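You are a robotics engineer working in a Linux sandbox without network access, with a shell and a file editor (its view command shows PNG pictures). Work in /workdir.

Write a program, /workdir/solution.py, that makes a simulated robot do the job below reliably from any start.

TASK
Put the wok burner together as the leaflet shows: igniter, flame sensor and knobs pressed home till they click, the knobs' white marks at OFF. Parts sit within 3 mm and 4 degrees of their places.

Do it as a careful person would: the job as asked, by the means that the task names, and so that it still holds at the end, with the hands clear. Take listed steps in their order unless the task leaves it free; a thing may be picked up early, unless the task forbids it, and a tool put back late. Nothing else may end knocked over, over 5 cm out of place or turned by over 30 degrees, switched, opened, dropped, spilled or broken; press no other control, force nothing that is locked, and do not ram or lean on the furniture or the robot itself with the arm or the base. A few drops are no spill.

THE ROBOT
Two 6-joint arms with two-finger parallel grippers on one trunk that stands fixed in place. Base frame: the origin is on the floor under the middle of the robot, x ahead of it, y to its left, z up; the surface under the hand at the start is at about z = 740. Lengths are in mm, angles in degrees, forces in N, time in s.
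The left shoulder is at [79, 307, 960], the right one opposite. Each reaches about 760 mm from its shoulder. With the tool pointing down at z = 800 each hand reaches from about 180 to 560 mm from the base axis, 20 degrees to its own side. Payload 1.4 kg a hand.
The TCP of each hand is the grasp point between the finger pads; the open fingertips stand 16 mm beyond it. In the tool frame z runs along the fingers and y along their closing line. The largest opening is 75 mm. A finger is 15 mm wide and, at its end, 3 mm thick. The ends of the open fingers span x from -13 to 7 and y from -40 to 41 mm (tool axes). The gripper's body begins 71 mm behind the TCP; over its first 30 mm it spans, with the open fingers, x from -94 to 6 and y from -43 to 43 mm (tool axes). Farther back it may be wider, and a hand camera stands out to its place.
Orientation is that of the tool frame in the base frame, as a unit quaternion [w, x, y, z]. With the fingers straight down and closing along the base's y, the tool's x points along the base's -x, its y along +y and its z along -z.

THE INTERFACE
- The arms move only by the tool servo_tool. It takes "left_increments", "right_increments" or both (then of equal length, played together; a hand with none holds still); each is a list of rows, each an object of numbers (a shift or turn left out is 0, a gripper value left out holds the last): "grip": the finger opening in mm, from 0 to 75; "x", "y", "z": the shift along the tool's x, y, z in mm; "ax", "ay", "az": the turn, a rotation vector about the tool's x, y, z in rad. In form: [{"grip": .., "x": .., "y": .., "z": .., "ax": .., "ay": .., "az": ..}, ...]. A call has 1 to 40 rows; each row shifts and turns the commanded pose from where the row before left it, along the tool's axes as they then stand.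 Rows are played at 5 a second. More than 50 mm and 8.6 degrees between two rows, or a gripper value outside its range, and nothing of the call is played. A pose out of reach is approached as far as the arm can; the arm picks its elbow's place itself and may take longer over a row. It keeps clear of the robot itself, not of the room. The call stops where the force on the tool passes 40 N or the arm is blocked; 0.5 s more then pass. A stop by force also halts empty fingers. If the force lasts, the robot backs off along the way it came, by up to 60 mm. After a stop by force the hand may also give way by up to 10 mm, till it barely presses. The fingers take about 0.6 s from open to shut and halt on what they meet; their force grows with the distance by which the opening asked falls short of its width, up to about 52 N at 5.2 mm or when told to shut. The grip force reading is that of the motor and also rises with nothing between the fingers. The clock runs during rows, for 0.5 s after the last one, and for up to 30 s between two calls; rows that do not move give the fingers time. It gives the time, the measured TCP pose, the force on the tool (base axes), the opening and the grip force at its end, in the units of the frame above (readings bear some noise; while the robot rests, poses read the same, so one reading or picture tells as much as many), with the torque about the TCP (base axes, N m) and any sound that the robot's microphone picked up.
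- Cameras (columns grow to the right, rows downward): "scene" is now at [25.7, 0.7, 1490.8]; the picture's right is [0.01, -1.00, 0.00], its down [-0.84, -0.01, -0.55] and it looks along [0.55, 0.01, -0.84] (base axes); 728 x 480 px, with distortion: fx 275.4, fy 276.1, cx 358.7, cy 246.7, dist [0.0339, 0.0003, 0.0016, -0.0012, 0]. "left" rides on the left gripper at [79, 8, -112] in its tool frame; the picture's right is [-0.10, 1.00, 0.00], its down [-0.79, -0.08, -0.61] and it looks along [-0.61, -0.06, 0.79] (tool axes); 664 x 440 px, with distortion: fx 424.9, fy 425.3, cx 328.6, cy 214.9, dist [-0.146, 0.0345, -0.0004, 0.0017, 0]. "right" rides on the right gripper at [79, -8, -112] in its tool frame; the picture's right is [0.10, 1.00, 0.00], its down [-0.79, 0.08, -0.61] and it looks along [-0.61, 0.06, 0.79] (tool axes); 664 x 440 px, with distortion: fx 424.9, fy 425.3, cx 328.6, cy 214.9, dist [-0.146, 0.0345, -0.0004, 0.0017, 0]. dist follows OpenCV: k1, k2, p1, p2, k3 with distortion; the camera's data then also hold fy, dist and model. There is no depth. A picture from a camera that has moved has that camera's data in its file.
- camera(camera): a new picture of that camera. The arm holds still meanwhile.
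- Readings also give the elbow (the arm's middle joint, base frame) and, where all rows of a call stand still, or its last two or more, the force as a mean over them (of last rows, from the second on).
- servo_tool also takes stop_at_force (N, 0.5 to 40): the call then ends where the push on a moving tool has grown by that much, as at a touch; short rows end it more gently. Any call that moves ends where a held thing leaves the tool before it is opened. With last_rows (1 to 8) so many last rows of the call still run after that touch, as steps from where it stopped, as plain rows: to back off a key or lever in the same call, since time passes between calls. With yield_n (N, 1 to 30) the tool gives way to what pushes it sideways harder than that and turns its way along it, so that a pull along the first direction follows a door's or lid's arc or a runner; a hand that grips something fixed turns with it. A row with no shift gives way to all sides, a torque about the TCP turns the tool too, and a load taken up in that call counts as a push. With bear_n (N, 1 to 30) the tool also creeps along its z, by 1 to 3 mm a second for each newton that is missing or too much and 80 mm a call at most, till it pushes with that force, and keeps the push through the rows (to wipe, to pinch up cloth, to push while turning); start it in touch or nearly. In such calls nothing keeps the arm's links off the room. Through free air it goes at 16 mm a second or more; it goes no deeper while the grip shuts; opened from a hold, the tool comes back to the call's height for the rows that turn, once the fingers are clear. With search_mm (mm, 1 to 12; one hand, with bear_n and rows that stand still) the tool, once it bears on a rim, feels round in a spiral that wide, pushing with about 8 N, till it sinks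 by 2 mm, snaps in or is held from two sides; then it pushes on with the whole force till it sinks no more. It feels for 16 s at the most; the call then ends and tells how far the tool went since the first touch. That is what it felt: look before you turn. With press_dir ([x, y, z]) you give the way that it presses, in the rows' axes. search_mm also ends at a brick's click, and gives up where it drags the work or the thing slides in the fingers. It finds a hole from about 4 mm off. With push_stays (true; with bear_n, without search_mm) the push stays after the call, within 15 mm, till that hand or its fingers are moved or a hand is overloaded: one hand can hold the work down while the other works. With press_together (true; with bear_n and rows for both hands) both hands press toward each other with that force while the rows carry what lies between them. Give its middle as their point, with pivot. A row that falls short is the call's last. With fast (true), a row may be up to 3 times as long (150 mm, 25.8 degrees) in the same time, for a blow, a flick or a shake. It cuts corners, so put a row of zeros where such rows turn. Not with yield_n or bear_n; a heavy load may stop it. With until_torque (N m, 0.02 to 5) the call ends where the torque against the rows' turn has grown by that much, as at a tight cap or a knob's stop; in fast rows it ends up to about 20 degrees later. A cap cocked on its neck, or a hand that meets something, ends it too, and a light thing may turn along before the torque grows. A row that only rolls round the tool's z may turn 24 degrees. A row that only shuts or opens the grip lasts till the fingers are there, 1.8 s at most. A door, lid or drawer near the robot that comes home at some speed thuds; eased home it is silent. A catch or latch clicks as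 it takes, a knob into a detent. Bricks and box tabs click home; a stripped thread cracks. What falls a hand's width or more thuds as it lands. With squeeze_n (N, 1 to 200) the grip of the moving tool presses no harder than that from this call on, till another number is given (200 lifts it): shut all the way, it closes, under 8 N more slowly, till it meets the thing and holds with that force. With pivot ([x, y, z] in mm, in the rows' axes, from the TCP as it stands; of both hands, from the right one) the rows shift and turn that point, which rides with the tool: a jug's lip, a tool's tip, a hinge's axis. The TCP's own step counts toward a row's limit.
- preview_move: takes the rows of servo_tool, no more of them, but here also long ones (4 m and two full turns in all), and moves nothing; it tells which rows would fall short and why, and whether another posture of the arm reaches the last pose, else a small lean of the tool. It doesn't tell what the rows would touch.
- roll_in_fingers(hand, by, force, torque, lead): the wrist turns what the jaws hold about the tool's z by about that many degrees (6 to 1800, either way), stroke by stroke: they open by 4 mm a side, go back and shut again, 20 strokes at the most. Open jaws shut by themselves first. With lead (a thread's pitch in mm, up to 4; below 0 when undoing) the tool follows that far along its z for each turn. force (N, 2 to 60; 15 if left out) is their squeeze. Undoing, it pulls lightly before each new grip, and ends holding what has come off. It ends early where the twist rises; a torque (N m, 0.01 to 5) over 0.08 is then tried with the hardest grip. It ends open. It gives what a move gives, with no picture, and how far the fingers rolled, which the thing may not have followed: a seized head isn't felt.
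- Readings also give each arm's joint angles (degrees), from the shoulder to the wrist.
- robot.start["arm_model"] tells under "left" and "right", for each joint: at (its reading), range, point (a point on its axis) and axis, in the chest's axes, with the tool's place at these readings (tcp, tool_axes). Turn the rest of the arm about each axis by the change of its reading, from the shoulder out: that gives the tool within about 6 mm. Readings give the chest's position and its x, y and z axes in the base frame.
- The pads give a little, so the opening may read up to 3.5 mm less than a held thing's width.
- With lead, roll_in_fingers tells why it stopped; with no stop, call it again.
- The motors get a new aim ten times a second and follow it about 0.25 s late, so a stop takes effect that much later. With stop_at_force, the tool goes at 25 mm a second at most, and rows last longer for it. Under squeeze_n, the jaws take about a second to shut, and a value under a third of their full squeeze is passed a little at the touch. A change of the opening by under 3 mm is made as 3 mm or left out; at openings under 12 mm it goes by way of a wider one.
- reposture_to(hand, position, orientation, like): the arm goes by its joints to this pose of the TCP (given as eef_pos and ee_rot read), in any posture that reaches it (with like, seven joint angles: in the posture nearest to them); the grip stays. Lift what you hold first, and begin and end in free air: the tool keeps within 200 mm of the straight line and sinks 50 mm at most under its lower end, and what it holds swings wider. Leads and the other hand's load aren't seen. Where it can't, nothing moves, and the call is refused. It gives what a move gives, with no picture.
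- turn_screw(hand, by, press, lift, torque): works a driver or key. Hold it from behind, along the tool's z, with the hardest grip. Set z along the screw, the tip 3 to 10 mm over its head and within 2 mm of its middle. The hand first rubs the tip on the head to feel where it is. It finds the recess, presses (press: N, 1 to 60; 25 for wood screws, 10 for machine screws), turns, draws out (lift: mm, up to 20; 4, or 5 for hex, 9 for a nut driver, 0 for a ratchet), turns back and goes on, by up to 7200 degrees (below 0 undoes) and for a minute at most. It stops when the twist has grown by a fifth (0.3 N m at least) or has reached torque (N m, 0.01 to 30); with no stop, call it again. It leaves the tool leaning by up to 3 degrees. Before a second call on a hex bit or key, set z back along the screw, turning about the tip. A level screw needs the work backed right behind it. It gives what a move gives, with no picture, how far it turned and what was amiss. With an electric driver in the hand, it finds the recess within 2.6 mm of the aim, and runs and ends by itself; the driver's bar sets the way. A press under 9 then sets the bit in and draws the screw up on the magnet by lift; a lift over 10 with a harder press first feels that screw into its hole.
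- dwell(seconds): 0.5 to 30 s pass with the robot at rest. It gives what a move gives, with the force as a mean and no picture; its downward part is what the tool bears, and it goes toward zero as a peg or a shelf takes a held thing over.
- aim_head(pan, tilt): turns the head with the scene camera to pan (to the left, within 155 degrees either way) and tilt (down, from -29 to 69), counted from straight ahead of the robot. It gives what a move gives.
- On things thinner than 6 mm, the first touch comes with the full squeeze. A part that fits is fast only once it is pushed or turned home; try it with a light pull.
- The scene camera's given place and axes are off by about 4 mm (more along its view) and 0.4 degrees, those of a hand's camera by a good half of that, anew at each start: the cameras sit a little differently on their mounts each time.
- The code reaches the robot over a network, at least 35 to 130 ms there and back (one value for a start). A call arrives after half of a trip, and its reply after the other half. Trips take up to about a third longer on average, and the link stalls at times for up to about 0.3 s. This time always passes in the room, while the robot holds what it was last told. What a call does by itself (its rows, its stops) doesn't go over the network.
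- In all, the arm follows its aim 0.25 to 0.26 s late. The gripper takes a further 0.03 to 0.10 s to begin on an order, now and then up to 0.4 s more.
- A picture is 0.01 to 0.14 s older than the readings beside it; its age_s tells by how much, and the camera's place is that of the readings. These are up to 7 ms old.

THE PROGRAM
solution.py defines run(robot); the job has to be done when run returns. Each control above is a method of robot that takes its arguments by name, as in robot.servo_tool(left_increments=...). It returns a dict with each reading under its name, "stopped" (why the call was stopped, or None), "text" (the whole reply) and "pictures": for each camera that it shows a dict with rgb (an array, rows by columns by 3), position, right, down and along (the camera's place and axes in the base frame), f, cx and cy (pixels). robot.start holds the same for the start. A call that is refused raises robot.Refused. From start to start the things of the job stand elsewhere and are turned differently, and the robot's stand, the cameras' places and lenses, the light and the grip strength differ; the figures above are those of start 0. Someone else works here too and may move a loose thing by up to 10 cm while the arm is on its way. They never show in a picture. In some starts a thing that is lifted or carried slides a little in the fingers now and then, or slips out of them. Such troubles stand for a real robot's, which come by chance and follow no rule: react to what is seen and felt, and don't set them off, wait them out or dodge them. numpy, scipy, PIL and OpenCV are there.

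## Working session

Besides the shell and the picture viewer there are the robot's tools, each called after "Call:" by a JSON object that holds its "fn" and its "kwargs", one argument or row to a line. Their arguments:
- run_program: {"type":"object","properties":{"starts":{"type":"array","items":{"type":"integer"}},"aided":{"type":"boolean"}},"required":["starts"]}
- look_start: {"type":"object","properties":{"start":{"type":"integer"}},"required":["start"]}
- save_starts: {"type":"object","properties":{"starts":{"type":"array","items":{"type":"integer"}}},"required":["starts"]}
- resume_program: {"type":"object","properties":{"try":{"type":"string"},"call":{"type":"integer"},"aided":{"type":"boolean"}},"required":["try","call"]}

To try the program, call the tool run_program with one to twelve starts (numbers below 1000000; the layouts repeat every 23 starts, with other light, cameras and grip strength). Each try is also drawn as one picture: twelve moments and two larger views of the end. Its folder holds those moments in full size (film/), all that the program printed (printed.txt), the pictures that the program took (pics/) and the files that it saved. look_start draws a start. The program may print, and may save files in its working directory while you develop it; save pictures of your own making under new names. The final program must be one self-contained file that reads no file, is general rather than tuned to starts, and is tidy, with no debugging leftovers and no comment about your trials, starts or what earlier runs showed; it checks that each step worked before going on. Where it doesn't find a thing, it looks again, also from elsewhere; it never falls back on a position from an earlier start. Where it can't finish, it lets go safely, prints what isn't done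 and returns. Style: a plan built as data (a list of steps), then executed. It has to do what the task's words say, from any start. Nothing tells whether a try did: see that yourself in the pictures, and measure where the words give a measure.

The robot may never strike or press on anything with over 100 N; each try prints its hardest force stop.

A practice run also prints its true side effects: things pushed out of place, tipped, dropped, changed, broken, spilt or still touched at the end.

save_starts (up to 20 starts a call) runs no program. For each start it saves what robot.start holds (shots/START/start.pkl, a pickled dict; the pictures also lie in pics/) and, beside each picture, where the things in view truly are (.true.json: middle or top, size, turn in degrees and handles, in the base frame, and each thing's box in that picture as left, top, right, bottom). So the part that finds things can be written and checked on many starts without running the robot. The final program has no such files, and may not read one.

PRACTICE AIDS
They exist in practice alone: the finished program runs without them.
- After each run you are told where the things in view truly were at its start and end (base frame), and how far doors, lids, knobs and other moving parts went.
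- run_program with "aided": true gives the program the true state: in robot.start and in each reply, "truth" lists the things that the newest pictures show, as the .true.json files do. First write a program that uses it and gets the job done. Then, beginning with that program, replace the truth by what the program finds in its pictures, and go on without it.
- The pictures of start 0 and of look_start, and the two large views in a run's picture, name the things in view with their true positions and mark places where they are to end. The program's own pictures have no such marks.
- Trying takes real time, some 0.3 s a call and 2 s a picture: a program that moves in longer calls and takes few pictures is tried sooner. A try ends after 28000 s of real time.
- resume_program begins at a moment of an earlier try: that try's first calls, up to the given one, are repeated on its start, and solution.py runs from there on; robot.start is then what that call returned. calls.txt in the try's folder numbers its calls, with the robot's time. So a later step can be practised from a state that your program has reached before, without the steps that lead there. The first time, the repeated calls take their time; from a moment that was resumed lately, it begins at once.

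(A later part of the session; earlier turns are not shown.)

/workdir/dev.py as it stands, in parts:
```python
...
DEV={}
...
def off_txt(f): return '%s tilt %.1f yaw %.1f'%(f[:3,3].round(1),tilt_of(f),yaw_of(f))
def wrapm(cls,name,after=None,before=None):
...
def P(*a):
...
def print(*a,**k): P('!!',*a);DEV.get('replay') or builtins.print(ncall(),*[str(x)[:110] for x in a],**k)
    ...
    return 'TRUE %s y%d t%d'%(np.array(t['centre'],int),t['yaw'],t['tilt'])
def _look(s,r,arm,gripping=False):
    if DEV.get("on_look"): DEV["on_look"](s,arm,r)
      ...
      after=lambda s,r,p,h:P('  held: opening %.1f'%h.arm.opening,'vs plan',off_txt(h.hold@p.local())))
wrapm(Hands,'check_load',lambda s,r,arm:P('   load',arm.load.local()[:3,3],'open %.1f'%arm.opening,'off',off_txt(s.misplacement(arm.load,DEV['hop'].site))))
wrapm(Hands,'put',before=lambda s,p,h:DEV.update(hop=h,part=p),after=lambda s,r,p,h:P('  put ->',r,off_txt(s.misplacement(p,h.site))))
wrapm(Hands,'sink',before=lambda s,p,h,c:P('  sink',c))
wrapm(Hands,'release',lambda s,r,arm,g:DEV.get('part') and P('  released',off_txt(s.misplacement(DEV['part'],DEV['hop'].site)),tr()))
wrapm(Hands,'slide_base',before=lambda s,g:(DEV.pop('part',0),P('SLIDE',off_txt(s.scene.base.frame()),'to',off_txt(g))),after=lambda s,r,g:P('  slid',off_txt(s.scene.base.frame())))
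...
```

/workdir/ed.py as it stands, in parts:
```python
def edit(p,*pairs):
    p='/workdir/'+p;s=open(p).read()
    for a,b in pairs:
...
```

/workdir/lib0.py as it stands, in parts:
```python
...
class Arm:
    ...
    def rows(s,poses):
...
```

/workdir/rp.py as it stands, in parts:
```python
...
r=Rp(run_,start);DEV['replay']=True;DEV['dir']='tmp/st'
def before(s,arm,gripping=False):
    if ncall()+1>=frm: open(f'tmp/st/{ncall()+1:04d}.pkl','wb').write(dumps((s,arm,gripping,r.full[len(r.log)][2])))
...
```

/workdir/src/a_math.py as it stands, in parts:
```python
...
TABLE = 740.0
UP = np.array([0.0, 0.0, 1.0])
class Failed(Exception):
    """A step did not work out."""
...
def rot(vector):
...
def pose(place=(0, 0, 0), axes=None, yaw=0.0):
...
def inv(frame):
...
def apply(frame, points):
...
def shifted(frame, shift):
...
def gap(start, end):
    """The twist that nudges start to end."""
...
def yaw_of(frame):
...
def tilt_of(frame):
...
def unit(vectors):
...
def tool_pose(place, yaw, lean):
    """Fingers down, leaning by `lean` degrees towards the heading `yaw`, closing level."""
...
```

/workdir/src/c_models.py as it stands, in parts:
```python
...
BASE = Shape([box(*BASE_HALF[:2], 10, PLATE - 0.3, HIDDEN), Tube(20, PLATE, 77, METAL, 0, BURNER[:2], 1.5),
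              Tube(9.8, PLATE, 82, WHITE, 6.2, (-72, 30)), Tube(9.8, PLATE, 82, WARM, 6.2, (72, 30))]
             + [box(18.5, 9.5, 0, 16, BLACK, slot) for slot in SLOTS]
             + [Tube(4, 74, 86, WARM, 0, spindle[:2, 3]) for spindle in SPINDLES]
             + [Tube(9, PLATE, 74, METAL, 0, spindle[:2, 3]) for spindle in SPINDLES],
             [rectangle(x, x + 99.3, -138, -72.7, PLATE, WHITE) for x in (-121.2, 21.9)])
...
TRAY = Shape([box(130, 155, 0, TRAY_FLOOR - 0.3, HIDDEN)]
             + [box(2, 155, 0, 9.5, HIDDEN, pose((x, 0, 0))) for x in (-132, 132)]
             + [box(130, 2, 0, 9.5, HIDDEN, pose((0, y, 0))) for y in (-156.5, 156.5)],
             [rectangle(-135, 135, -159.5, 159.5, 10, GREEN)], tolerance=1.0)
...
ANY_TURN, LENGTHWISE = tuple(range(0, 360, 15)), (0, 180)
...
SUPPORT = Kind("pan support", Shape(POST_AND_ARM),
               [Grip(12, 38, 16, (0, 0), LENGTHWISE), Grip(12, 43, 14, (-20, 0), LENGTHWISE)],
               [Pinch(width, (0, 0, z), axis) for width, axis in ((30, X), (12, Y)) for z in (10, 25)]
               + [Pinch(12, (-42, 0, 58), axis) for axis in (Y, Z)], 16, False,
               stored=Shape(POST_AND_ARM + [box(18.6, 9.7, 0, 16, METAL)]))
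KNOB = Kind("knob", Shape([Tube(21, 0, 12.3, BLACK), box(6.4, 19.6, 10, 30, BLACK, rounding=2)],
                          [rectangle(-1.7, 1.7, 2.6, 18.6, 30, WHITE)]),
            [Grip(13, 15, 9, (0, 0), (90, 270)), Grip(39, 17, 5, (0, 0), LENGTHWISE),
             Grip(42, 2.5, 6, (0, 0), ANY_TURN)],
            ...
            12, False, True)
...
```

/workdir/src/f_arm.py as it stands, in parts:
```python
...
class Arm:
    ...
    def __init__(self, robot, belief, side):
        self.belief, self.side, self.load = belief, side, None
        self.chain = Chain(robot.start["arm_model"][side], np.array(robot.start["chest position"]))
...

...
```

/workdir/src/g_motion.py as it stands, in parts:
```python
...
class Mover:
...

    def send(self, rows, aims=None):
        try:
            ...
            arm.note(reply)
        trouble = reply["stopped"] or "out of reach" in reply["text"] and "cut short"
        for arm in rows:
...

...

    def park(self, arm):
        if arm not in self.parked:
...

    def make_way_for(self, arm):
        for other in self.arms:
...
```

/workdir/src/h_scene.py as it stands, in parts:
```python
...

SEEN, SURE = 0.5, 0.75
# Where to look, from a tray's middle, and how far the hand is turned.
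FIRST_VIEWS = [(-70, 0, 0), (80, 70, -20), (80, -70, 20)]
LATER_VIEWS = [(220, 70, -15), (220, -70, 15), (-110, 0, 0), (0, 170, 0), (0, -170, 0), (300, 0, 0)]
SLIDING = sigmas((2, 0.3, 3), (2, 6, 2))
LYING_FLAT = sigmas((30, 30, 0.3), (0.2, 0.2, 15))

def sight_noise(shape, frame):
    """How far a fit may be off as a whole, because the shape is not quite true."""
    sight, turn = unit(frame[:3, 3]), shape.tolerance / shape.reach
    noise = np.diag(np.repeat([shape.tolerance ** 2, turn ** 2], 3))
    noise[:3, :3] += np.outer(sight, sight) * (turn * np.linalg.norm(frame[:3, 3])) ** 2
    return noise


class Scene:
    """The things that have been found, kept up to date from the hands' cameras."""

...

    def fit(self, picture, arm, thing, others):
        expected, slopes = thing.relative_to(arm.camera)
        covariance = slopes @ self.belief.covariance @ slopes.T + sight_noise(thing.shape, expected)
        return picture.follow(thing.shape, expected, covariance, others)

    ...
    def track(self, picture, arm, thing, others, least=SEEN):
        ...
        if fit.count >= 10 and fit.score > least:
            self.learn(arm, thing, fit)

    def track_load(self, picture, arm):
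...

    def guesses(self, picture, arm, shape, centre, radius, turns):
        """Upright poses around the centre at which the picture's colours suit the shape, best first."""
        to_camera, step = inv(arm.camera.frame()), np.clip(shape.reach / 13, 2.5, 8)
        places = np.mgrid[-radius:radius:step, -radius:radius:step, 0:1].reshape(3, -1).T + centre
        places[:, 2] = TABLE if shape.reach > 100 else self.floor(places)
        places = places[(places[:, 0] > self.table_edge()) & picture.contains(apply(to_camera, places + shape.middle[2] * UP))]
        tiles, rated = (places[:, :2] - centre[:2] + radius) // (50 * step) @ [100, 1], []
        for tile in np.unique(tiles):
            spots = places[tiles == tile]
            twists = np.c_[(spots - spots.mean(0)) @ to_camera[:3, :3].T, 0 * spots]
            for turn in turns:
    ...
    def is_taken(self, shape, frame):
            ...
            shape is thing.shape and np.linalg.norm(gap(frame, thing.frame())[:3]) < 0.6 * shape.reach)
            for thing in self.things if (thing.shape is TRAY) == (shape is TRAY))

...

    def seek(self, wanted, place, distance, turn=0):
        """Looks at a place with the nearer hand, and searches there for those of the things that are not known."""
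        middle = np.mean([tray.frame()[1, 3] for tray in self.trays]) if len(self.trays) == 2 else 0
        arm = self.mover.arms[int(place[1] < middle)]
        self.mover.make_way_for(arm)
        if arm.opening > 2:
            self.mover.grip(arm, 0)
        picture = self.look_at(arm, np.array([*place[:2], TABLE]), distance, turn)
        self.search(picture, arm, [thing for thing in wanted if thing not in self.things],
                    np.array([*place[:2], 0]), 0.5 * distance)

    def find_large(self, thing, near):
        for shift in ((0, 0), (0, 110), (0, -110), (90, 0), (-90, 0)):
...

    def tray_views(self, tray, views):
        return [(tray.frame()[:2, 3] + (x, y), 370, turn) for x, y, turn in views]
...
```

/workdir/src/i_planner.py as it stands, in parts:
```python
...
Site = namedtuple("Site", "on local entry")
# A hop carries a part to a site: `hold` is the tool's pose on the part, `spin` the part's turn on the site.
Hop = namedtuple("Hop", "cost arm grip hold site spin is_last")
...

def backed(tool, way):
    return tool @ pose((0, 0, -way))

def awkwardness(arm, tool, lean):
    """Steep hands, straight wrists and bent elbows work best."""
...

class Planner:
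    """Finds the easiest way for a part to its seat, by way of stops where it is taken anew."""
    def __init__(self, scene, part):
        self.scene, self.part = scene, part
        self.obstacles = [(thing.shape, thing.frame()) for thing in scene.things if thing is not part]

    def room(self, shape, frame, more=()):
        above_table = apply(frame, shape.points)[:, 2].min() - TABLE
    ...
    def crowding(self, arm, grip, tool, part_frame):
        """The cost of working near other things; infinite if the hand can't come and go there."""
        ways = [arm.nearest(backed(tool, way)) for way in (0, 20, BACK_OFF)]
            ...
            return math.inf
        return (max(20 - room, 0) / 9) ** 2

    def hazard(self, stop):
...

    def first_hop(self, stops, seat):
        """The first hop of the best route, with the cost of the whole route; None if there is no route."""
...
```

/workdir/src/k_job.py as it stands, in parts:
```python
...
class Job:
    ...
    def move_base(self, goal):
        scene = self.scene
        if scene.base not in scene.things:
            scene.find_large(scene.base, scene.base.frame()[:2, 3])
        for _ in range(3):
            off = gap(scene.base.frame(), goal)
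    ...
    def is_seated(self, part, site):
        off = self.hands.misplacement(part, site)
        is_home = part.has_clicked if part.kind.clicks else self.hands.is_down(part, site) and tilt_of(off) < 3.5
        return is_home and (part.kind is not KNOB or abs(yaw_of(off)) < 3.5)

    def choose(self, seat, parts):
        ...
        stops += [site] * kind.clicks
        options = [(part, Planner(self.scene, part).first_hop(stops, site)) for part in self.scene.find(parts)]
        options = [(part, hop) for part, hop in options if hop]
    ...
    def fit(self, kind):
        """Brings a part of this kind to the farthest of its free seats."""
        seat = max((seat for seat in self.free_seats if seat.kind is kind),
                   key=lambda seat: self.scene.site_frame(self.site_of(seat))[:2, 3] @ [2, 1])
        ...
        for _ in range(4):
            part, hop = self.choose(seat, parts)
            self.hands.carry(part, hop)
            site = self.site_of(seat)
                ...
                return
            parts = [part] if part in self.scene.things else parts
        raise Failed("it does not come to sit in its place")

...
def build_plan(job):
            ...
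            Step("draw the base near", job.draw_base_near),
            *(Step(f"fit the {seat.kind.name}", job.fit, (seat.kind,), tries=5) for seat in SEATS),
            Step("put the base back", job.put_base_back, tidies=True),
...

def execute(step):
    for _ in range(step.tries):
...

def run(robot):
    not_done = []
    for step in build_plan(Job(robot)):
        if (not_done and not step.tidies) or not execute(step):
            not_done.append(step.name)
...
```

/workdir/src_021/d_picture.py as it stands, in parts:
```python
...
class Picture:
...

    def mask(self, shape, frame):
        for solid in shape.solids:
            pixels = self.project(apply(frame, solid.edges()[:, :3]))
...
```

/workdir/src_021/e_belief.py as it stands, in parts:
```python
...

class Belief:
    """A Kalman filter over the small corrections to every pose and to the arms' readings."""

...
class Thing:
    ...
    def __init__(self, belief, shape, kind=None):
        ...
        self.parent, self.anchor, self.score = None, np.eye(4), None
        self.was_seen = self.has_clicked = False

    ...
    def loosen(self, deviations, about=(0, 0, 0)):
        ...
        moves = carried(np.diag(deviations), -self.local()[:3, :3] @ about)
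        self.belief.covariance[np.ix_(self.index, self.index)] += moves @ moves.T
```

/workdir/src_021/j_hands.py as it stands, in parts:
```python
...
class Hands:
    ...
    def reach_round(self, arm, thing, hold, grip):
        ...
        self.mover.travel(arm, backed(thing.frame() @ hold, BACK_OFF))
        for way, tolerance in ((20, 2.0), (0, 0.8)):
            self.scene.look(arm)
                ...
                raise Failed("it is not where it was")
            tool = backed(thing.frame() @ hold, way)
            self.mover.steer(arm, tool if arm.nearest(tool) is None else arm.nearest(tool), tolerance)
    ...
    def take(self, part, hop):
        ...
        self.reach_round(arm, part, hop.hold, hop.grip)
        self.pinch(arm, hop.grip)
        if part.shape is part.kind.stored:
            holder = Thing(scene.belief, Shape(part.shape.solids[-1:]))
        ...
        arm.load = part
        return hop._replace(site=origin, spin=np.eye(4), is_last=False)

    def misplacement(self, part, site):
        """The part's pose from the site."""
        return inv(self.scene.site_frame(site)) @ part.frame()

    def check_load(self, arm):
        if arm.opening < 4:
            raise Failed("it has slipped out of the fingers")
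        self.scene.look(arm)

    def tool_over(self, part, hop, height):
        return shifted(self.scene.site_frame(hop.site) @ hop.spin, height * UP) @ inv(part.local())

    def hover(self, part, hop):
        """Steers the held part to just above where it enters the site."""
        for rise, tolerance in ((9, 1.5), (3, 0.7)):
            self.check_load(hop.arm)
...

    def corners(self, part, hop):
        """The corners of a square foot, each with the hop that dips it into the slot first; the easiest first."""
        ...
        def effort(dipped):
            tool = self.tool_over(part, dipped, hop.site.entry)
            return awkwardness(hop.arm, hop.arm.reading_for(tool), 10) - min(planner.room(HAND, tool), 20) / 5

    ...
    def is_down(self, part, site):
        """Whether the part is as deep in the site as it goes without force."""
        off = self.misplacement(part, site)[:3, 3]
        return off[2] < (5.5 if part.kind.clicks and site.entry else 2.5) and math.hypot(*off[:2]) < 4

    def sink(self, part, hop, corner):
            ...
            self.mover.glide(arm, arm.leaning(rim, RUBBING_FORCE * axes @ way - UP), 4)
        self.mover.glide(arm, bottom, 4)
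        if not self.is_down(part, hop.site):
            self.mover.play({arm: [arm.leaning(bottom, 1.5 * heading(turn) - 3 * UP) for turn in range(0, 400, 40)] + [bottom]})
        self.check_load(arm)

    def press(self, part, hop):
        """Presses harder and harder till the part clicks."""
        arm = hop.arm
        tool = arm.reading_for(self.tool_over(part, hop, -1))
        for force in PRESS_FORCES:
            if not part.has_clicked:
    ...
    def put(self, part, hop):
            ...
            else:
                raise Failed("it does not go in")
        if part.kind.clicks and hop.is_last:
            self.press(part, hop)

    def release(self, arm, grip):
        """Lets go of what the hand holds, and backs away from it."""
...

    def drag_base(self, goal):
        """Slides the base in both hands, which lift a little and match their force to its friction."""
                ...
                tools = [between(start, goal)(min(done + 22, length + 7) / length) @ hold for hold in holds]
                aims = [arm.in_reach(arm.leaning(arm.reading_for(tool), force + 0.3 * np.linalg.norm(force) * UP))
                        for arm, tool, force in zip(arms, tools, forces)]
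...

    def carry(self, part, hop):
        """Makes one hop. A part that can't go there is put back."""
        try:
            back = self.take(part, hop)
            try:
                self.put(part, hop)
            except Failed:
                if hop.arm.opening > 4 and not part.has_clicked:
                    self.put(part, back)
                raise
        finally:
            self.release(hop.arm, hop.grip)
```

```bash
cd /workdir && cat > tmp/e2.py <<'E'
import sys;sys.path.insert(0,'/workdir')
from ed import edit
edit('src/d_picture.py',
('''    def mask(self, shape, frame):
        for solid in shape.solids:''','''    def mask(self, solids, frame):
        for solid in solids:'''))
edit('src/e_belief.py',
('''class Belief:
''','''def sight_noise(shape, frame):
    """How far a fit may be off as a whole, because the shape is not quite true."""
    sight, turn = unit(frame[:3, 3]), shape.tolerance / shape.reach
    noise = np.diag(np.repeat([shape.tolerance ** 2, turn ** 2], 3))
    noise[:3, :3] += np.outer(sight, sight) * (turn * np.linalg.norm(frame[:3, 3])) ** 2
    return noise


class Belief:
'''),
("self.was_seen = self.has_clicked = False","self.was_seen = self.was_taken = self.has_clicked = False"),
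('''        self.belief.covariance[np.ix_(self.index, self.index)] += moves @ moves.T
''','''        self.belief.covariance[np.ix_(self.index, self.index)] += moves @ moves.T

    def expected(self, camera):
        """The pose at which the camera should see the thing, and its covariance."""
        frame, slopes = self.relative_to(camera)
        return frame, slopes @ self.belief.covariance @ slopes.T + sight_noise(self.shape, frame)

    def fit(self, picture, camera, others):
        return picture.follow(self.shape, *self.expected(camera), others)

    def learn(self, camera, fit):
        self.belief.learn(lambda: self.relative_to(camera), fit, sight_noise(self.shape, fit.frame))
'''))
edit('src/f_arm.py',("self.belief, self.side, self.load = belief, side, None","self.belief, self.side, self.load, self.mishaps = belief, side, None, []"))
edit('src/g_motion.py',
(("    def send(self, rows","        trouble = reply["),'''    def call(self, control, **arguments):
        try:
            reply = control(**arguments)
        except self.robot.Refused as refusal:
            raise Failed(f"a move was refused: {refusal}") from refusal
        for arm in self.arms:
            arm.note(reply)
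        return reply

    def send(self, rows, aims=None):
        reply = self.call(self.robot.servo_tool, **{arm.side + "_increments": rows[arm] for arm in rows})
'''),
(("    def park(self, arm):","    def make_way_for"),'''    def reposture(self, arm, aim):
        """Goes to the pose by the joints, which also works from an arm that is stretched out."""
        turn = np.roll(Rotation.from_matrix(aim[:3, :3]).as_quat(), 1)
        like = np.insert(np.degrees(arm.chain.inverse(aim)), 2, 0)
        reply = self.call(self.robot.reposture_to, hand=arm.side, position=aim[:3, 3].tolist(),
                          orientation=turn.tolist(), like=like.tolist())
        arm.aim = arm.reading if reply["stopped"] else aim

    def park(self, arm):
        if arm not in self.parked:
            foot = arm.chain.points[0]
            tool = tool_pose((foot[0] + 220, 1.42 * foot[1], TABLE + 250), 20 * np.sign(foot[1]), 15)
            try:
                self.travel(arm, tool)
            except Failed:
                if arm.reading[2, 3] < TRAVEL_HEIGHT + 50:
                    raise
                self.reposture(arm, tool)
            self.parked.add(arm)

'''))
open('/workdir/src/h_fallen.py','w').write('''# ---------------------------------------------------------------- making out a part that has fallen

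# A picture with the camera's pose, and the other shapes in the camera's frame.
View = namedtuple("View", "picture camera others")


class Relief:
    """The heights of the table and of the things on it, in cells of 2 mm; the things are drawn a little narrow."""

    def __init__(self, things):
        heights = np.full((1000, 600), TABLE, np.float32)
        solids = [apply(thing.frame(), solid.edges()[:, :3]) for thing in things for solid in thing.shape.solids]
        for points in sorted(solids, key=lambda points: points[:, 2].max()):
            cv2.fillConvexPoly(heights, cv2.convexHull(self.cells(points)), points[:, 2].max())
        self.heights = cv2.erode(heights, np.ones((5, 5), np.uint8))

    @staticmethod
    def cells(points):
        return ((points[..., :2] + (0, 1000)) / 2).clip(0, (599, 999)).astype(np.int32)

    def drop(self, points):
        """How far a set of points, or each of several sets, sinks till it rests."""
        column, line = np.moveaxis(self.cells(points), -1, 0)
        return (points[..., 2] - self.heights[line, column]).min(-1)


def grid(centre, radius, step):
    return np.mgrid[-radius:radius:step, -radius:radius:step, 0:1].reshape(3, -1).T + (*centre[:2], 0)


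def tiles(places, size):
    """The places, in groups that lie close together."""
    labels = (places[:, :2] - places[:, :2].min(0, initial=1e6)) // size @ [100, 1]
    return [places[labels == label] for label in np.unique(labels)]


def attitudes(kind, step):
    """The ways in which a part may lie, `step` degrees apart. A plain tube is the same either way up."""
    tilts = range(0, 91 if len(kind.shape.solids) == 1 else 181, step)
    angles = [(turn, tilt, spin) for tilt in tilts for turn in (ANY_TURN if tilt % 180 or not kind.is_round else [0])
              for spin in (range(0, 360, step) if tilt % 180 and not kind.is_round else [0])]
    return Rotation.from_euler("ZYZ", angles, degrees=True).as_matrix()


def resting_poses(views, kind, relief, centre, radius, turn_step):
    """Poses around the centre at which the part would rest and suit the colours of all views, best first."""
    shape, step, rated = kind.shape, np.clip(kind.shape.reach / 8, 3, 6), []
    for spots, axes in itertools.product(tiles(grid(centre, radius, step), 120), attitudes(kind, turn_step)):
        places = spots - axes @ shape.middle
        places[:, 2] -= relief.drop(places[:, None] + shape.points[::2] @ axes.T)
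        middle, ratings = places.mean(0), 0
        for picture, camera, _ in views:
            twists = np.c_[(places - middle) @ camera[:3, :3], 0 * places]
            ratings += picture.rate(shape, inv(camera) @ pose(middle, axes), twists, 0.7 * step) / len(views)
        rated.append((ratings.max(), pose(places[ratings.argmax()], axes)))
    return [frame for rating, frame in sorted(rated, key=lambda pair: -pair[0]) if rating > 0.35]


def distinct(frames, shape, way):
    """Those of the poses that put the shape's ends at least that far from where an earlier one puts them."""
    kept = []
    for frame in frames:
        ends = apply(frame, [shape.middle, (0, 0, 0), (0, 0, shape.top)])
        if all(np.linalg.norm(ends - other, axis=1).max() > way for other in kept):
            kept.append(ends)
            yield frame


def settle(views, shape, relief, guess):
    """Fits the shape to all views from a guess; gives how convincing that is, and the pose."""
    belief = Belief()
    trial, eye, ratings = Thing(belief, shape), Thing(belief, None), []
    for _ in range(2):
        trial.put(belief, guess, np.zeros(6))
        trial.loosen(sigmas(3, 8), shape.middle)
        for picture, camera, others in views:
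            eye.put(belief, camera, sigmas(0.7, 0.1))
            trial.learn(eye, trial.fit(picture, eye, others))
        guess = trial.frame()
    for picture, camera, others in views:
        eye.put(belief, camera, sigmas(0.7, 0.1))
        fit = trial.fit(picture, eye, others)
        ratings += [fit.score, picture.rate(shape, fit.frame, np.zeros((1, 6)), 2)[0]]
    return np.mean(ratings) - 0.04 * max(abs(relief.drop(apply(guess, shape.points))) - 1.5, 0), guess


def make_out(views, kind, relief, spot):
    """How the part lies near the spot: how convincing the best pose is, and that pose."""
    guesses = resting_poses(views, kind, relief, spot, 0.75 * kind.shape.reach + 8, 30)
    guesses = itertools.islice(distinct(guesses, kind.shape, 10), 12)
    best = max((settle(views, kind.shape, relief, guess) for guess in guesses), key=lambda pair: pair[0], default=(0, None))
    if kind is KNOB and best[0]:
        best = max(best, settle(views, kind.shape, relief, best[1] @ pose(yaw=180)), key=lambda pair: pair[0])
    return best


''')
edit('src/h_scene.py',
(("SEEN, SURE =","# Where to look"),"GLIMPSED, SEEN, SURE, CERTAIN = 0.25, 0.5, 0.75, 0.88\n"),
(("SLIDING = ","class Scene:"),'''AROUND = [(0, 0, 0), (0, 80, -25), (0, -80, 25), (100, 0, 0), (-100, 0, 0)]
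# The turn and the least lean of the hand for a close look at a fallen part.
CLOSE_VIEWS, CLOSE = [(-40, 0), (0, 25), (40, 0)], 290
SLIDING = sigmas((2, 0.3, 3), (0.7, 6, 0.7))
LYING_FLAT = sigmas((30, 30, 0.3), (0.2, 0.2, 15))


def views_from(place, offsets, distance=370):
    return [(place[:2] + (x, y), distance, turn) for x, y, turn in offsets]


'''),
(("    def fit(self, picture, arm","    def guesses("),'''    def forget(self, thing):
        self.things = [other for other in self.things if other is not thing]

    def track(self, picture, arm, thing, others, least=SEEN):
        fit = thing.fit(picture, arm.camera, others)
        thing.score = fit.score if fit.count >= 10 else None
        if fit.count >= 10 and fit.score > least:
            thing.learn(arm.camera, fit)

    def track_load(self, picture, arm, may_slide):
        """A held part counts as fast in the fingers unless the picture is clearly against that."""
        part, others = arm.load, self.surroundings(arm, arm.load)
        about = inv(part.local())[:3, 3]
        part.loosen(sigmas((0.15, 0.1, 0.15), 0.4), about)
        fit, covariance = part.fit(picture, arm.camera, others), self.belief.covariance.copy()
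        if may_slide:
            part.loosen(SLIDING, about)
            slid = part.fit(picture, arm.camera, others)
            if slid.evidence > 1.2 * fit.evidence + 5:
                fit = slid
            else:
                self.belief.covariance = covariance
        part.score = fit.score
        part.learn(arm.camera, fit)

    def look(self, arm, gripping=False, shaded=None, may_slide=False):
        """Takes a picture and updates all that it shows; `shaded` is a thing in the shadow of the fingers."""
        picture = Picture(self.robot.camera(camera=arm.side)["pictures"][arm.side])
        picture.mask(hand_shadow(round(arm.opening)).solids, inv(arm.camera.local()))
        if arm.load:
            self.track_load(picture, arm, may_slide)
        elif not gripping:
            arm.fingers.shape = finger_borders(arm.opening)
            self.track(picture, arm, arm.fingers, [], SURE)
        to_camera, in_view = inv(arm.camera.frame()), []
        for thing in self.things:
            if thing is not arm.load:
                thing.score = None
                points = apply(to_camera @ thing.frame(), thing.shape.points)
                points = points[picture.contains(points)]
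                if len(points) > 10:
                    in_view.append(((1 / points[:, 2]).sum(), thing))
        for _, thing in sorted(in_view, key=lambda pair: -pair[0]):
            if thing.parent is self.belief:
                thing.loosen(sigmas((0.15, 0.15, 0), (0, 0, 3 / thing.shape.reach)))
            self.track(picture, arm, thing, self.surroundings(arm, thing), GLIMPSED if thing is shaded else SEEN)
        return picture

    def look_at(self, place, distance, turn=0, least_lean=0):
        """Looks at a place from about that far with the nearer hand, as steeply as it can; gives the picture and arm."""
        middle = np.mean([tray.frame()[1, 3] for tray in self.trays]) if len(self.trays) == 2 else 0
        arm = self.mover.arms[int(place[1] < middle)]
        self.mover.make_way_for(arm)
        if arm.opening > 2:
            self.mover.grip(arm, 0)
        is_close = distance <= CLOSE
        place = np.array([*place, TABLE][:3])
        sight = arm.camera.local()[:3, :3] @ unit(np.array([0, -0.28 if is_close else -0.1, 1]))
        for lean in range(least_lean, 60, 5):
            tool = tool_pose((0, 0, 0), arm.outward(place) + turn, lean)
            way = tool[:3, :3] @ sight
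            tool[:3, 3] = place - apply(tool, arm.camera.local()[:3, 3]) - distance * way
            tool[:3, 3] += max(TRAVEL_HEIGHT - tool[2, 3], 0) * (way / way[2] if is_close and lean < 35 else UP)
            if arm.chain.inverse(tool) is not None:
                break
        self.mover.travel(arm, tool)
        return self.look(arm), arm

'''),
("places = np.mgrid[-radius:radius:step, -radius:radius:step, 0:1].reshape(3, -1).T + centre\n","places, rated = grid(centre, radius, step), []\n"),
('''        tiles, rated = (places[:, :2] - centre[:2] + radius) // (50 * step) @ [100, 1], []
        for tile in np.unique(tiles):
            spots = places[tiles == tile]
''','''        for spots in tiles(places, 50 * step):
'''),
("for thing in self.things if (thing.shape is TRAY) == (shape is TRAY))","for thing in self.things if (thing.shape is TRAY) == (shape is TRAY) and not (shape is BASE and thing.was_taken))"),
('''        expected, slopes = thing.relative_to(arm.camera)
        covariance = slopes @ self.belief.covariance @ slopes.T + sight_noise(shape, expected)
        fit = picture.fit(shape, expected, covariance, self.surroundings(arm), guess,''','''        fit = picture.fit(shape, *thing.expected(arm.camera), self.surroundings(arm), guess,'''),
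("self.learn(arm, thing, fit)\n                    self.things.append","thing.learn(arm.camera, fit)\n                    self.things.append"),
(("    def seek(self, wanted","    def find_large"),'''    def seek(self, wanted, place, distance, turn=0):
        """Searches a place for those of the things that are not known; a doubtful part gets a closer look."""
        missing = [thing for thing in wanted if thing not in self.things]
        self.search(*self.look_at(place, distance, turn), missing, place, 0.5 * distance)
        for part in [thing for thing in missing if thing in self.things and thing.kind and thing.score < CERTAIN]:
            if distance > CLOSE:
                self.forget(part)
                self.seek(wanted, part.frame()[:2, 3], CLOSE)

'''),
(("    def tray_views(",None),'''    def find_base(self):
        if self.base not in self.things:
            self.find_large(self.base, self.base.frame()[:2, 3])

    def survey(self):
        """Finds the trays, the base, and the parts that are in plain view."""
        for arm in self.mover.arms[len(self.trays):]:
            tray = Thing(self.belief, TRAY)
            self.find_large(tray, arm.chain.points[0][:2] + (420, 40))
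            self.trays.append(tray)
        self.find_large(self.base, np.mean([tray.frame()[:2, 3] for tray in self.trays], axis=0) + (140, -1))
        for tray in self.trays[::-1]:
            for view in views_from(tray.frame()[:2, 3], FIRST_VIEWS):
                self.seek(self.parts, *view)

    def view_for(self, part, *viewpoint):
        """A view in which the known things that look like the part are masked."""
        picture, arm = self.look_at(*viewpoint)
        camera, look = arm.camera.frame(), part.shape.solids[0].look
        for thing in self.things:
            picture.mask([solid for solid in thing.shape.solids if solid.look == look], inv(camera) @ thing.frame())
        return View(picture, camera, self.surroundings(arm))

    def findings(self, part, views):
        """Looks closely at whatever in these views may be the fallen part; yields a rating and a pose for each."""
        relief, spots = Relief(self.things), []
        for place, distance, turn in views:
            guesses = resting_poses([self.view_for(part, place, distance, turn)], part.kind, relief, place, distance / 2, 90)
            for guess in guesses[:8]:
                spot = apply(guess, part.shape.middle)
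                if all(np.linalg.norm(spot - other) > 0.7 * part.shape.reach for other in spots):
                    spots.append(spot)
                    yield make_out([self.view_for(part, spot, CLOSE, *view) for view in CLOSE_VIEWS], part.kind, relief, spot)

    def recover(self, part, views):
        """Seeks a part that has fallen: it may lie any way up, and on top of other things."""
        least, frame = SEEN, None
        for rating, found in self.findings(part, views):
            if rating > least:
                least, frame = rating, found
            if rating > SURE:
                break
        if frame is not None:
            part.put(self.belief, frame, np.zeros(6))
            part.loosen(sigmas(1.5, 2.5), part.shape.middle)
            self.things.append(part)

    def find(self, parts):
        """Gives those of the parts whose place is known; looks where they last were, and all around, for at least one."""
        views = [view for part in parts if part.was_seen for view in views_from(part.frame()[:2, 3], AROUND, 330)]
        for offsets in (LATER_VIEWS[:3], FIRST_VIEWS + LATER_VIEWS[3:]):
            views += [view for tray in self.trays[::-1] for view in views_from(tray.frame()[:2, 3], offsets)]
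        views += views_from(self.base.frame()[:2, 3], LATER_VIEWS[:3] + FIRST_VIEWS)
        if parts[0].was_taken and parts[0] not in self.things:
            self.recover(parts[0], sorted(views, key=lambda view: np.linalg.norm(view[0] - parts[0].frame()[:2, 3])))
        for view in views:
            if not any(part in self.things or part.was_taken for part in parts):
                self.seek(self.parts, *view)
        known = [part for part in parts if part in self.things]
        if not known:
            raise Failed(f"the {parts[0].kind.name} is nowhere to be seen")
        return known


'''))
E
python tmp/e2.py && grep -n "centre" src/h_scene.py | head; ls src
```

```text
116:    def guesses(self, picture, arm, shape, centre, radius, turns):
117:        """Upright poses around the centre at which the picture's colours suit the shape, best first."""
119:        places, rated = grid(centre, radius, step), []
149:    def search(self, picture, arm, things, centre, radius):
150:        """Seeks things in the picture, around the centre; those that are there join the known things, best first."""
154:            guesses = (guess for guess in self.guesses(picture, arm, shape, centre, radius, turns)
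a_math.py
b_solids.py
c_models.py
d_picture.py
e_belief.py
f_arm.py
g_motion.py
h_fallen.py
h_scene.py
i_planner.py
j_hands.py
k_job.py
zz_rec.py
```

```bash
cd /workdir && cat > tmp/e3.py <<'E'
import sys;sys.path.insert(0,'/workdir')
from ed import edit
edit('src/i_planner.py',
(("# A hop carries a part","def backed"),'''# A hop carries a part to a site: `hold` is the tool's pose on the part, `spin` the part's turn on the site. A `relay`
# is the hop of the other hand that picks the part up and holds it out.
Hop = namedtuple("Hop", "cost arm grip hold site spin is_last relay", defaults=(None, np.eye(4), False, None))
HOP_COST, GRIP_PLAY, BACK_OFF, KEEP_OFF = 5.0, 16, 60, 150
MEETING_PLACES = [(350, 0, 0), (430, 0, 0)]


'''),
(("def awkwardness","class Planner"),'''def strain(arm, tool):
    """Straight wrists and bent elbows work best."""
    joints = arm.chain.inverse(tool)
    if joints is None:
        return math.inf
    swivel, _, elbow, pitch, yaw, roll = np.degrees(joints)
    excess = [(60 - elbow) / 12, (swivel - 50) / 8, (abs(yaw - 90) - 55) / 10, abs(roll) / 70]
    return np.square(np.maximum(excess, 0)).sum()


def awkwardness(arm, tool):
    """So does a steep hand."""
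    lean, bank = np.degrees([math.atan2(-tool[2, 0], -tool[2, 2]), math.asin(np.clip(tool[2, 1], -1, 1))])
    return strain(arm, tool) + ((lean - 10) / 25) ** 2 + (bank / 20) ** 2


def hands_clash(offer, grip, hold):
    """Whether two hands get in each other's way while one comes to the part and the other leaves it."""
    def states(width, tool):
        return [(finger_bulk(width), tool)] + [(finger_bulk(width + GRIP_PLAY), backed(tool, way)) for way in (0, 20, BACK_OFF)]

    giver, taker = states(offer.grip.width, offer.hold), states(grip.width, hold)
    return any(clearance(*one, *other) < 1.5 or clearance(HAND, one[1], HAND, other[1]) < 15
               or clearance(HAND, one[1], *other) < 8 or clearance(*one, HAND, other[1]) < 8
               for one, other in [(giver[0], state) for state in taker] + [(state, taker[0]) for state in giver[1:]])


'''),
('''        self.obstacles = [(thing.shape, thing.frame()) for thing in scene.things if thing is not part]
''','''        self.obstacles = [(thing.shape, thing.frame()) for thing in scene.things if thing is not part]
        self.spins = [pose(yaw=turn) for turn in (ANY_TURN if part.is_round else [0])]
'''),
('''"""The cost of working near other things; infinite if the hand can't come and go there."""''','''"""The cost of working near other things or where the hand had trouble; infinite if it can't come and go."""'''),
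('''        return (max(20 - room, 0) / 9) ** 2
''','''        mishaps = sum(6 * math.exp(-np.square(gap(tool, other) / sigmas(60, 15)).sum()) for other in arm.mishaps)
        return (max(20 - room, 0) / 9) ** 2 + mishaps
'''),
(("    def first_hop(",None),'''    def offers(self):
        """A few different ways to pick up a fallen part as it lies."""
        frame, shape, offers = self.part.frame(), self.part.shape, []
        holds = [(pinch, depth, spin @ hold) for pinch in self.part.kind.pinches for depth in (3, 8)
                 for hold in pinch_poses(pinch, depth) for spin in self.spins if (frame @ spin @ hold)[2, 2] < -0.5]
        options = [Hop(awkwardness(arm, frame @ hold) + 3 / depth, arm, pinch, hold)
                   for arm in self.scene.mover.arms for pinch, depth, hold in holds]
        for hop in sorted((hop for hop in options if hop.cost < math.inf), key=lambda hop: hop.cost):
            is_new = all(hop.arm is not other.arm or hop.grip is not other.grip
                         or np.linalg.norm(gap(hop.hold, other.hold)[3:]) > 0.5 for other in offers)
            if is_new and len(offers) < 12 and clearance(finger_bulk(hop.grip.width + 2), hop.hold, shape, np.eye(4)) > 0:
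                cost = hop.cost + self.crowding(hop.arm, hop.grip, frame @ hop.hold, frame)
                offers += [hop._replace(cost=cost)] * bool(cost < math.inf)
        return offers

    def meetings(self, offer, arm, hold):
        """The offer with each of the sites in the air at which both hands can hold the part, each from its own side."""
        across = unit(offer.hold[:3, 2] - hold[:3, 2]) * np.sign(arm.chain.points[0, 1])
        ahead = unit(np.cross(across, offer.hold[:3, 0]))
        axes = np.array([ahead, across, np.cross(ahead, across)])
        points = np.vstack([self.part.shape.points, apply(hold, HAND.points), apply(offer.hold, HAND.points)])
        for place, sweep in itertools.product(MEETING_PLACES, range(0, 360, 30)):
            frame = pose(place, rot([0, math.radians(sweep), 0]) @ axes)
            frame[2, 3] = TRAVEL_HEIGHT - apply(frame, points)[:, 2].min()
            cost = strain(offer.arm, frame @ offer.hold)
            if cost < math.inf:
                cost += (strain(arm, frame @ hold) + strain(arm, backed(frame @ hold, KEEP_OFF))) / 2
                site = Site(self.scene.base, inv(self.scene.base.frame()) @ frame, 0)
                yield offer._replace(cost=offer.cost + cost + (frame[2, 3] - TRAVEL_HEIGHT) / 50, site=site)

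    def relay(self, offers, arm, grip, hold):
        """The easiest way for the other hand to bring the part to this hold; None if there is none."""
        facing = [offer for offer in offers if offer.arm is not arm and offer.hold[:3, 2] @ hold[:3, 2] < -0.1]
        meetings = [hop for offer in facing if not hands_clash(offer, grip, hold)
                    for hop in self.meetings(offer, arm, hold) if hop.cost < math.inf]
        return min(meetings, key=lambda hop: hop.cost, default=None)

    def first_hop(self, stops, seat, by_relay=False):
        """The first hop of the best route, with the cost of the whole route; None if there is no route."""
        stops = [stop for stop in stops if self.hazard(stop) < math.inf]
        kind, spins, sites = self.part.kind, self.spins, [None, *stops, seat]
        frames = [self.part.frame()] + [self.scene.site_frame(site) for site in sites[1:]]
        holds = [(arm, grip, lean, grip_pose(grip, turn, lean)) for arm in self.scene.mover.arms
                 for grip in kind.grips for turn in grip.turns for lean in range(-15, 60, 5)]
        costs = np.array([[[awkwardness(arm, frame @ spin @ hold) for spin in spins]
                           for arm, _, _, hold in holds] for frame in frames])
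        costs[1:-1] += np.array([self.hazard(site) for site in stops]).reshape(-1, 1, 1)
        if kind.clicks:
            costs[-1] += np.array([(lean / 14) ** 2 for _, _, lean, _ in holds])[:, None]
        checked, relays = set(), {}
        if by_relay:
            offers, costs[0] = self.offers(), math.inf
            for (k, (arm, grip, lean, hold)), spin in itertools.product(enumerate(holds), range(0, len(spins), 2)):
                if lean % 15 == 0 and (relay := self.relay(offers, arm, grip, spins[spin] @ hold)):
                    relays[k, spin], costs[0, k, spin] = relay, relay.cost
                    checked.add((0, k, spin))
        while True:
            best = costs.min(2)
            hops = best[:, None] + best[None] + HOP_COST
            if by_relay and kind is KNOB:  # its mark has to be seen first
                hops[0, [site is seat for site in sites]] = math.inf
            totals, previous = shortest_path(hops.min(2), indices=0, return_predecessors=True)
            if math.isinf(totals[-1]):
                return None
            node, choices = len(sites) - 1, []
            while node:
                k = hops[previous[node], node].argmin()
                choices += [(end, k, costs[end, k].argmin()) for end in (node, previous[node])]
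                node = previous[node]
            if checked.issuperset(choices):
                break
            for node, k, spin in set(choices) - checked:
                arm, grip, _, hold = holds[k]
                costs[node, k, spin] += self.crowding(arm, grip, frames[node] @ spins[spin] @ hold, frames[node])
            checked.update(choices)
        (node, k, put), (_, _, taken) = choices[-2:]
        arm, grip, _, hold = holds[k]
        return Hop(totals[-1], arm, grip, spins[taken] @ hold, sites[node], spins[put] @ inv(spins[taken]),
                   node == len(sites) - 1, relays.get((k, taken)))


'''))
edit('src/j_hands.py',
(("        for way, tolerance in ((20, 2.0)","            tool = backed(thing.frame() @ hold, way)"),'''        for way, tolerance, least in ((20, 2.0, SEEN), (0, 0.8, GLIMPSED)):
            self.scene.look(arm, shaded=None if way else thing)
            if (thing.score or 0) < least and not isinstance(thing.parent, Arm):
                self.scene.forget(thing)
                raise Failed("it is not where it was")
'''),
('''        self.pinch(arm, hop.grip)
        if part.shape''','''        part.was_taken = True
        self.pinch(arm, hop.grip)
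        if part.shape'''),
('''        return hop._replace(site=origin, spin=np.eye(4), is_last=False)
''','''        return hop._replace(site=origin, spin=np.eye(4), is_last=False)

    def hand_over(self, part, hop):
        """The hand that has picked the part up holds it out, the other takes it, and the empty one withdraws."""
        leaving, taker = hop, hop.arm
        self.bring(part, hop.relay, 0)
        try:
            self.mover.travel(taker, backed(part.frame() @ hop.hold, KEEP_OFF))
            self.reach_round(taker, part, hop.hold, hop.grip)
            self.pinch(taker, hop.grip)
            part.attach(taker)
            part.loosen(sigmas(1.5, 2), part.shape.middle)
            leaving, hop.relay.arm.load, taker.load = hop.relay, None, part
        finally:
            self.release(leaving.arm, leaving.grip, KEEP_OFF)
            self.mover.park(leaving.arm)
'''),
(("    def check_load(","    def tool_over"),'''    def check_load(self, arm, may_slide=False):
        if arm.opening < 3:
            raise Failed("it has slipped out of the fingers")
        self.scene.look(arm, may_slide=may_slide)

'''),
(("    def hover(","    def corners"),'''    def bring(self, part, hop, height):
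        """Lifts the held part, carries it to that height over the site, and sees how it lies in the fingers."""
        self.mover.glide(hop.arm, shifted(hop.arm.aim, (part.kind.entry + 10) * UP), 5)
        self.mover.travel(hop.arm, self.tool_over(part, hop, height))
        self.check_load(hop.arm, may_slide=True)

    def hover(self, part, hop):
        """Brings the held part to just above where it enters the site."""
        self.bring(part, hop, hop.site.entry + 45)
        if self.scene.base.score is not None and self.scene.base.score < GLIMPSED:
            self.scene.forget(self.scene.base)
            self.scene.find_base()
            self.bring(part, hop, hop.site.entry + 45)
        self.mover.steer(hop.arm, self.tool_over(part, hop, hop.site.entry + 9), 1.5)
        self.check_load(hop.arm)
        self.mover.steer(hop.arm, self.tool_over(part, hop, hop.site.entry + 3), 0.7)

'''),
("hop.arm.reading_for(tool), 10) -","hop.arm.reading_for(tool)) -"),
('''"""Whether the part is as deep in the site as it goes without force."""''','''"""Whether the part is deep enough in the site to be let go or pressed."""'''),
("off[2] < (5.5 if part.kind.clicks and site.entry else 2.5) and","off[2] < np.clip(site.entry - 2, 2.5, 5.5) and"),
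('''        self.mover.glide(arm, bottom, 4)
        if not self.is_down''','''        self.mover.glide(arm, bottom if corner is None else arm.leaning(bottom, axes @ corner), 4)
        if not self.is_down'''),
(("        arm = hop.arm\n        if not self.is_down(part, hop.site):\n            self.mover.glide","            else:\n                raise Failed(\"it does not go in"),'''        if not self.is_down(part, hop.site):
            entries = self.corners(part, hop)[:2] if part.kind is SUPPORT and hop.site.entry else [(None, hop)] * 2
            for corner, approach in 2 * entries:
                self.hover(part, approach)
                self.sink(part, hop, corner)
                if self.is_down(part, hop.site):
                    break
'''),
(("    def release(","    def drag_base"),'''    def lower(self, arm):
        """Lowers a part that hangs in the air till it or the hand rests on something."""
        part = arm.load
        points = np.vstack([apply(part.frame(), part.shape.points), apply(arm.frame(), HAND.points)])
        height = Relief([thing for thing in self.scene.things if thing is not part]).drop(points)
        if height > 5:
            self.mover.glide(arm, shifted(arm.aim, -height * UP), 10)

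    def release(self, arm, grip, way=BACK_OFF):
        """Lets go of what the hand holds, backs away from it, and sees whether it has stayed."""
        part = arm.load
        if part and arm.opening >= 3:
            with contextlib.suppress(Failed):
                self.lower(arm)
        with contextlib.suppress(Failed):
            self.mover.relax(arm)
        arm.load = None
        if part:
            part.attach(self.scene.base)
            part.loosen(sigmas(1.0, (1.5, 1.5, 1.5 * (not part.is_round))))
            if arm.opening < 3:
                self.scene.forget(part)
                return
        self.mover.grip(arm, grip.width + GRIP_PLAY)
        self.mover.glide(arm, backed(arm.reading, 20), 6)
        self.mover.glide(arm, backed(arm.aim, way - 20), 15)
        self.scene.look(arm)
        if part and part.score is not None and part.score < GLIMPSED and not part.has_clicked:
            self.scene.forget(part)

'''),
("aims = [arm.in_reach(arm.leaning(arm.reading_for(tool), force + 0.3 * np.linalg.norm(force) * UP))","aims = [arm.leaning(arm.reading_for(tool), force + 0.3 * np.linalg.norm(force) * UP)"),
(("    def carry(",None),'''    def carry(self, part, hop):
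        """Makes one hop. A part that can't go there is put back."""
        first, back = hop.relay or hop, None
        try:
            back = self.take(part, first)
            if hop.relay:
                self.hand_over(part, hop)
            self.put(part, hop)
        except Failed:
            arm = hop.arm if hop.arm.load else first.arm
            arm.mishaps.append(arm.frame())
            if back and back.arm.load and arm.opening >= 3 and not part.has_clicked:
                self.put(part, back)
            raise
        finally:
            holder = hop if hop.arm.load else first
            self.release(holder.arm, holder.grip)
        if hop.relay and part.kind is KNOB:
            self.scene.forget(part)


'''))
edit('src/k_job.py',
('''        if scene.base not in scene.things:
            scene.find_large(scene.base, scene.base.frame()[:2, 3])
''','''        scene.find_base()
'''),
('''        is_home = part.has_clicked if part.kind.clicks else self.hands.is_down(part, site) and tilt_of(off) < 3.5
        return is_home and (part.kind is not KNOB or abs(yaw_of(off)) < 3.5)
''','''        is_down = off[2, 3] < 2.5 and math.hypot(*off[:2, 3]) < 4 and tilt_of(off) < 3.5
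        is_home = part.has_clicked if part.kind.clicks else is_down and part in self.scene.things
        return is_home and (part.kind is not KNOB or abs(yaw_of(off)) < 3.5)
'''),
(("        options = [(part, Planner(","    def fit("),'''        parts = self.scene.find(parts)
        for by_relay in (False, True):
            options = [(part, Planner(self.scene, part).first_hop(stops, site, by_relay)) for part in parts]
            if any(hop for _, hop in options):
                return min((option for option in options if option[1]), key=lambda option: option[1].cost)
        for part in parts:
            self.scene.forget(part)
        raise Failed("no hand can take it")

'''),
('''        """Brings a part of this kind to the farthest of its free seats."""
''','''        """Brings a part of this kind to the farthest of its free seats; one that has been taken up goes first."""
        self.draw_base_near()
'''),
('''            part, hop = self.choose(seat, parts)
''','''            part, hop = self.choose(seat, [part for part in parts if part.was_taken] or parts)
'''),
('''            parts = [part] if part in self.scene.things else parts
''',''),
("tries=5) for seat","tries=6) for seat"),
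(("def execute(step):","def run("),'''def execute(job, step):
    for _ in range(step.tries):
        try:
            step.action(*step.arguments)
            return True
        except Failed as trouble:
            print(f"Trying to {step.name}: {trouble}.")
            with contextlib.suppress(Failed):
                job.clear_hands()
    return False


'''),
('''    not_done = []
    for step in build_plan(Job(robot)):
        if (not_done and not step.tidies) or not execute(step):''','''    job, not_done = Job(robot), []
    for step in build_plan(job):
        if (not_done and not step.tidies) or not execute(job, step):'''))
edit('dev.py',
("def _look(s,r,arm,gripping=False):","def _look(s,r,arm,*a,**k):"),
("wrapm(Hands,'check_load',lambda s,r,arm:","wrapm(Hands,'check_load',lambda s,r,arm,**k:"),
("wrapm(Hands,'release',lambda s,r,arm,g:","wrapm(Hands,'release',lambda s,r,arm,*g:"),
("wrapm(Hands,'sink',","""wrapm(Hands,'hand_over',before=lambda s,p,h:(DEV.update(hop=h.relay,part=p),P('HANDOVER to',h.arm.side,'lean %.0f'%(180-tilt_of(h.hold)),'at',off_txt(s.scene.site_frame(h.relay.site)),'cost %.0f'%h.cost)),after=lambda s,r,p,h:P('  handed: opening %.1f'%h.arm.opening,'vs plan',off_txt(h.hold@p.local())))
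_make_out=make_out
def make_out(views,kind,relief,spot):
    r=_make_out(views,kind,relief,spot);P('MADE OUT',kind.name,spot.round(),'%.2f'%r[0],r[1] is not None and off_txt(r[1]@pose(kind.shape.middle)),[(t['centre'],t['yaw'],t['tilt']) for t in DEV['rec'].log[-1][2].get('truth') or [] if np.linalg.norm(t['centre']-spot)<50 and 'tray' not in t['name']]);return r
wrapm(Hands,'sink',"""))
edit('rp.py',("def before(s,arm,gripping=False):","def before(s,arm,gripping=False,**k):"),("execute(step)","execute(*([job,step] if execute.__code__.co_argcount==2 else [step]))"))
E
python tmp/e3.py && bash mk.sh; wc -l src/*.py | tail -1
```

```text
 1804 total
```

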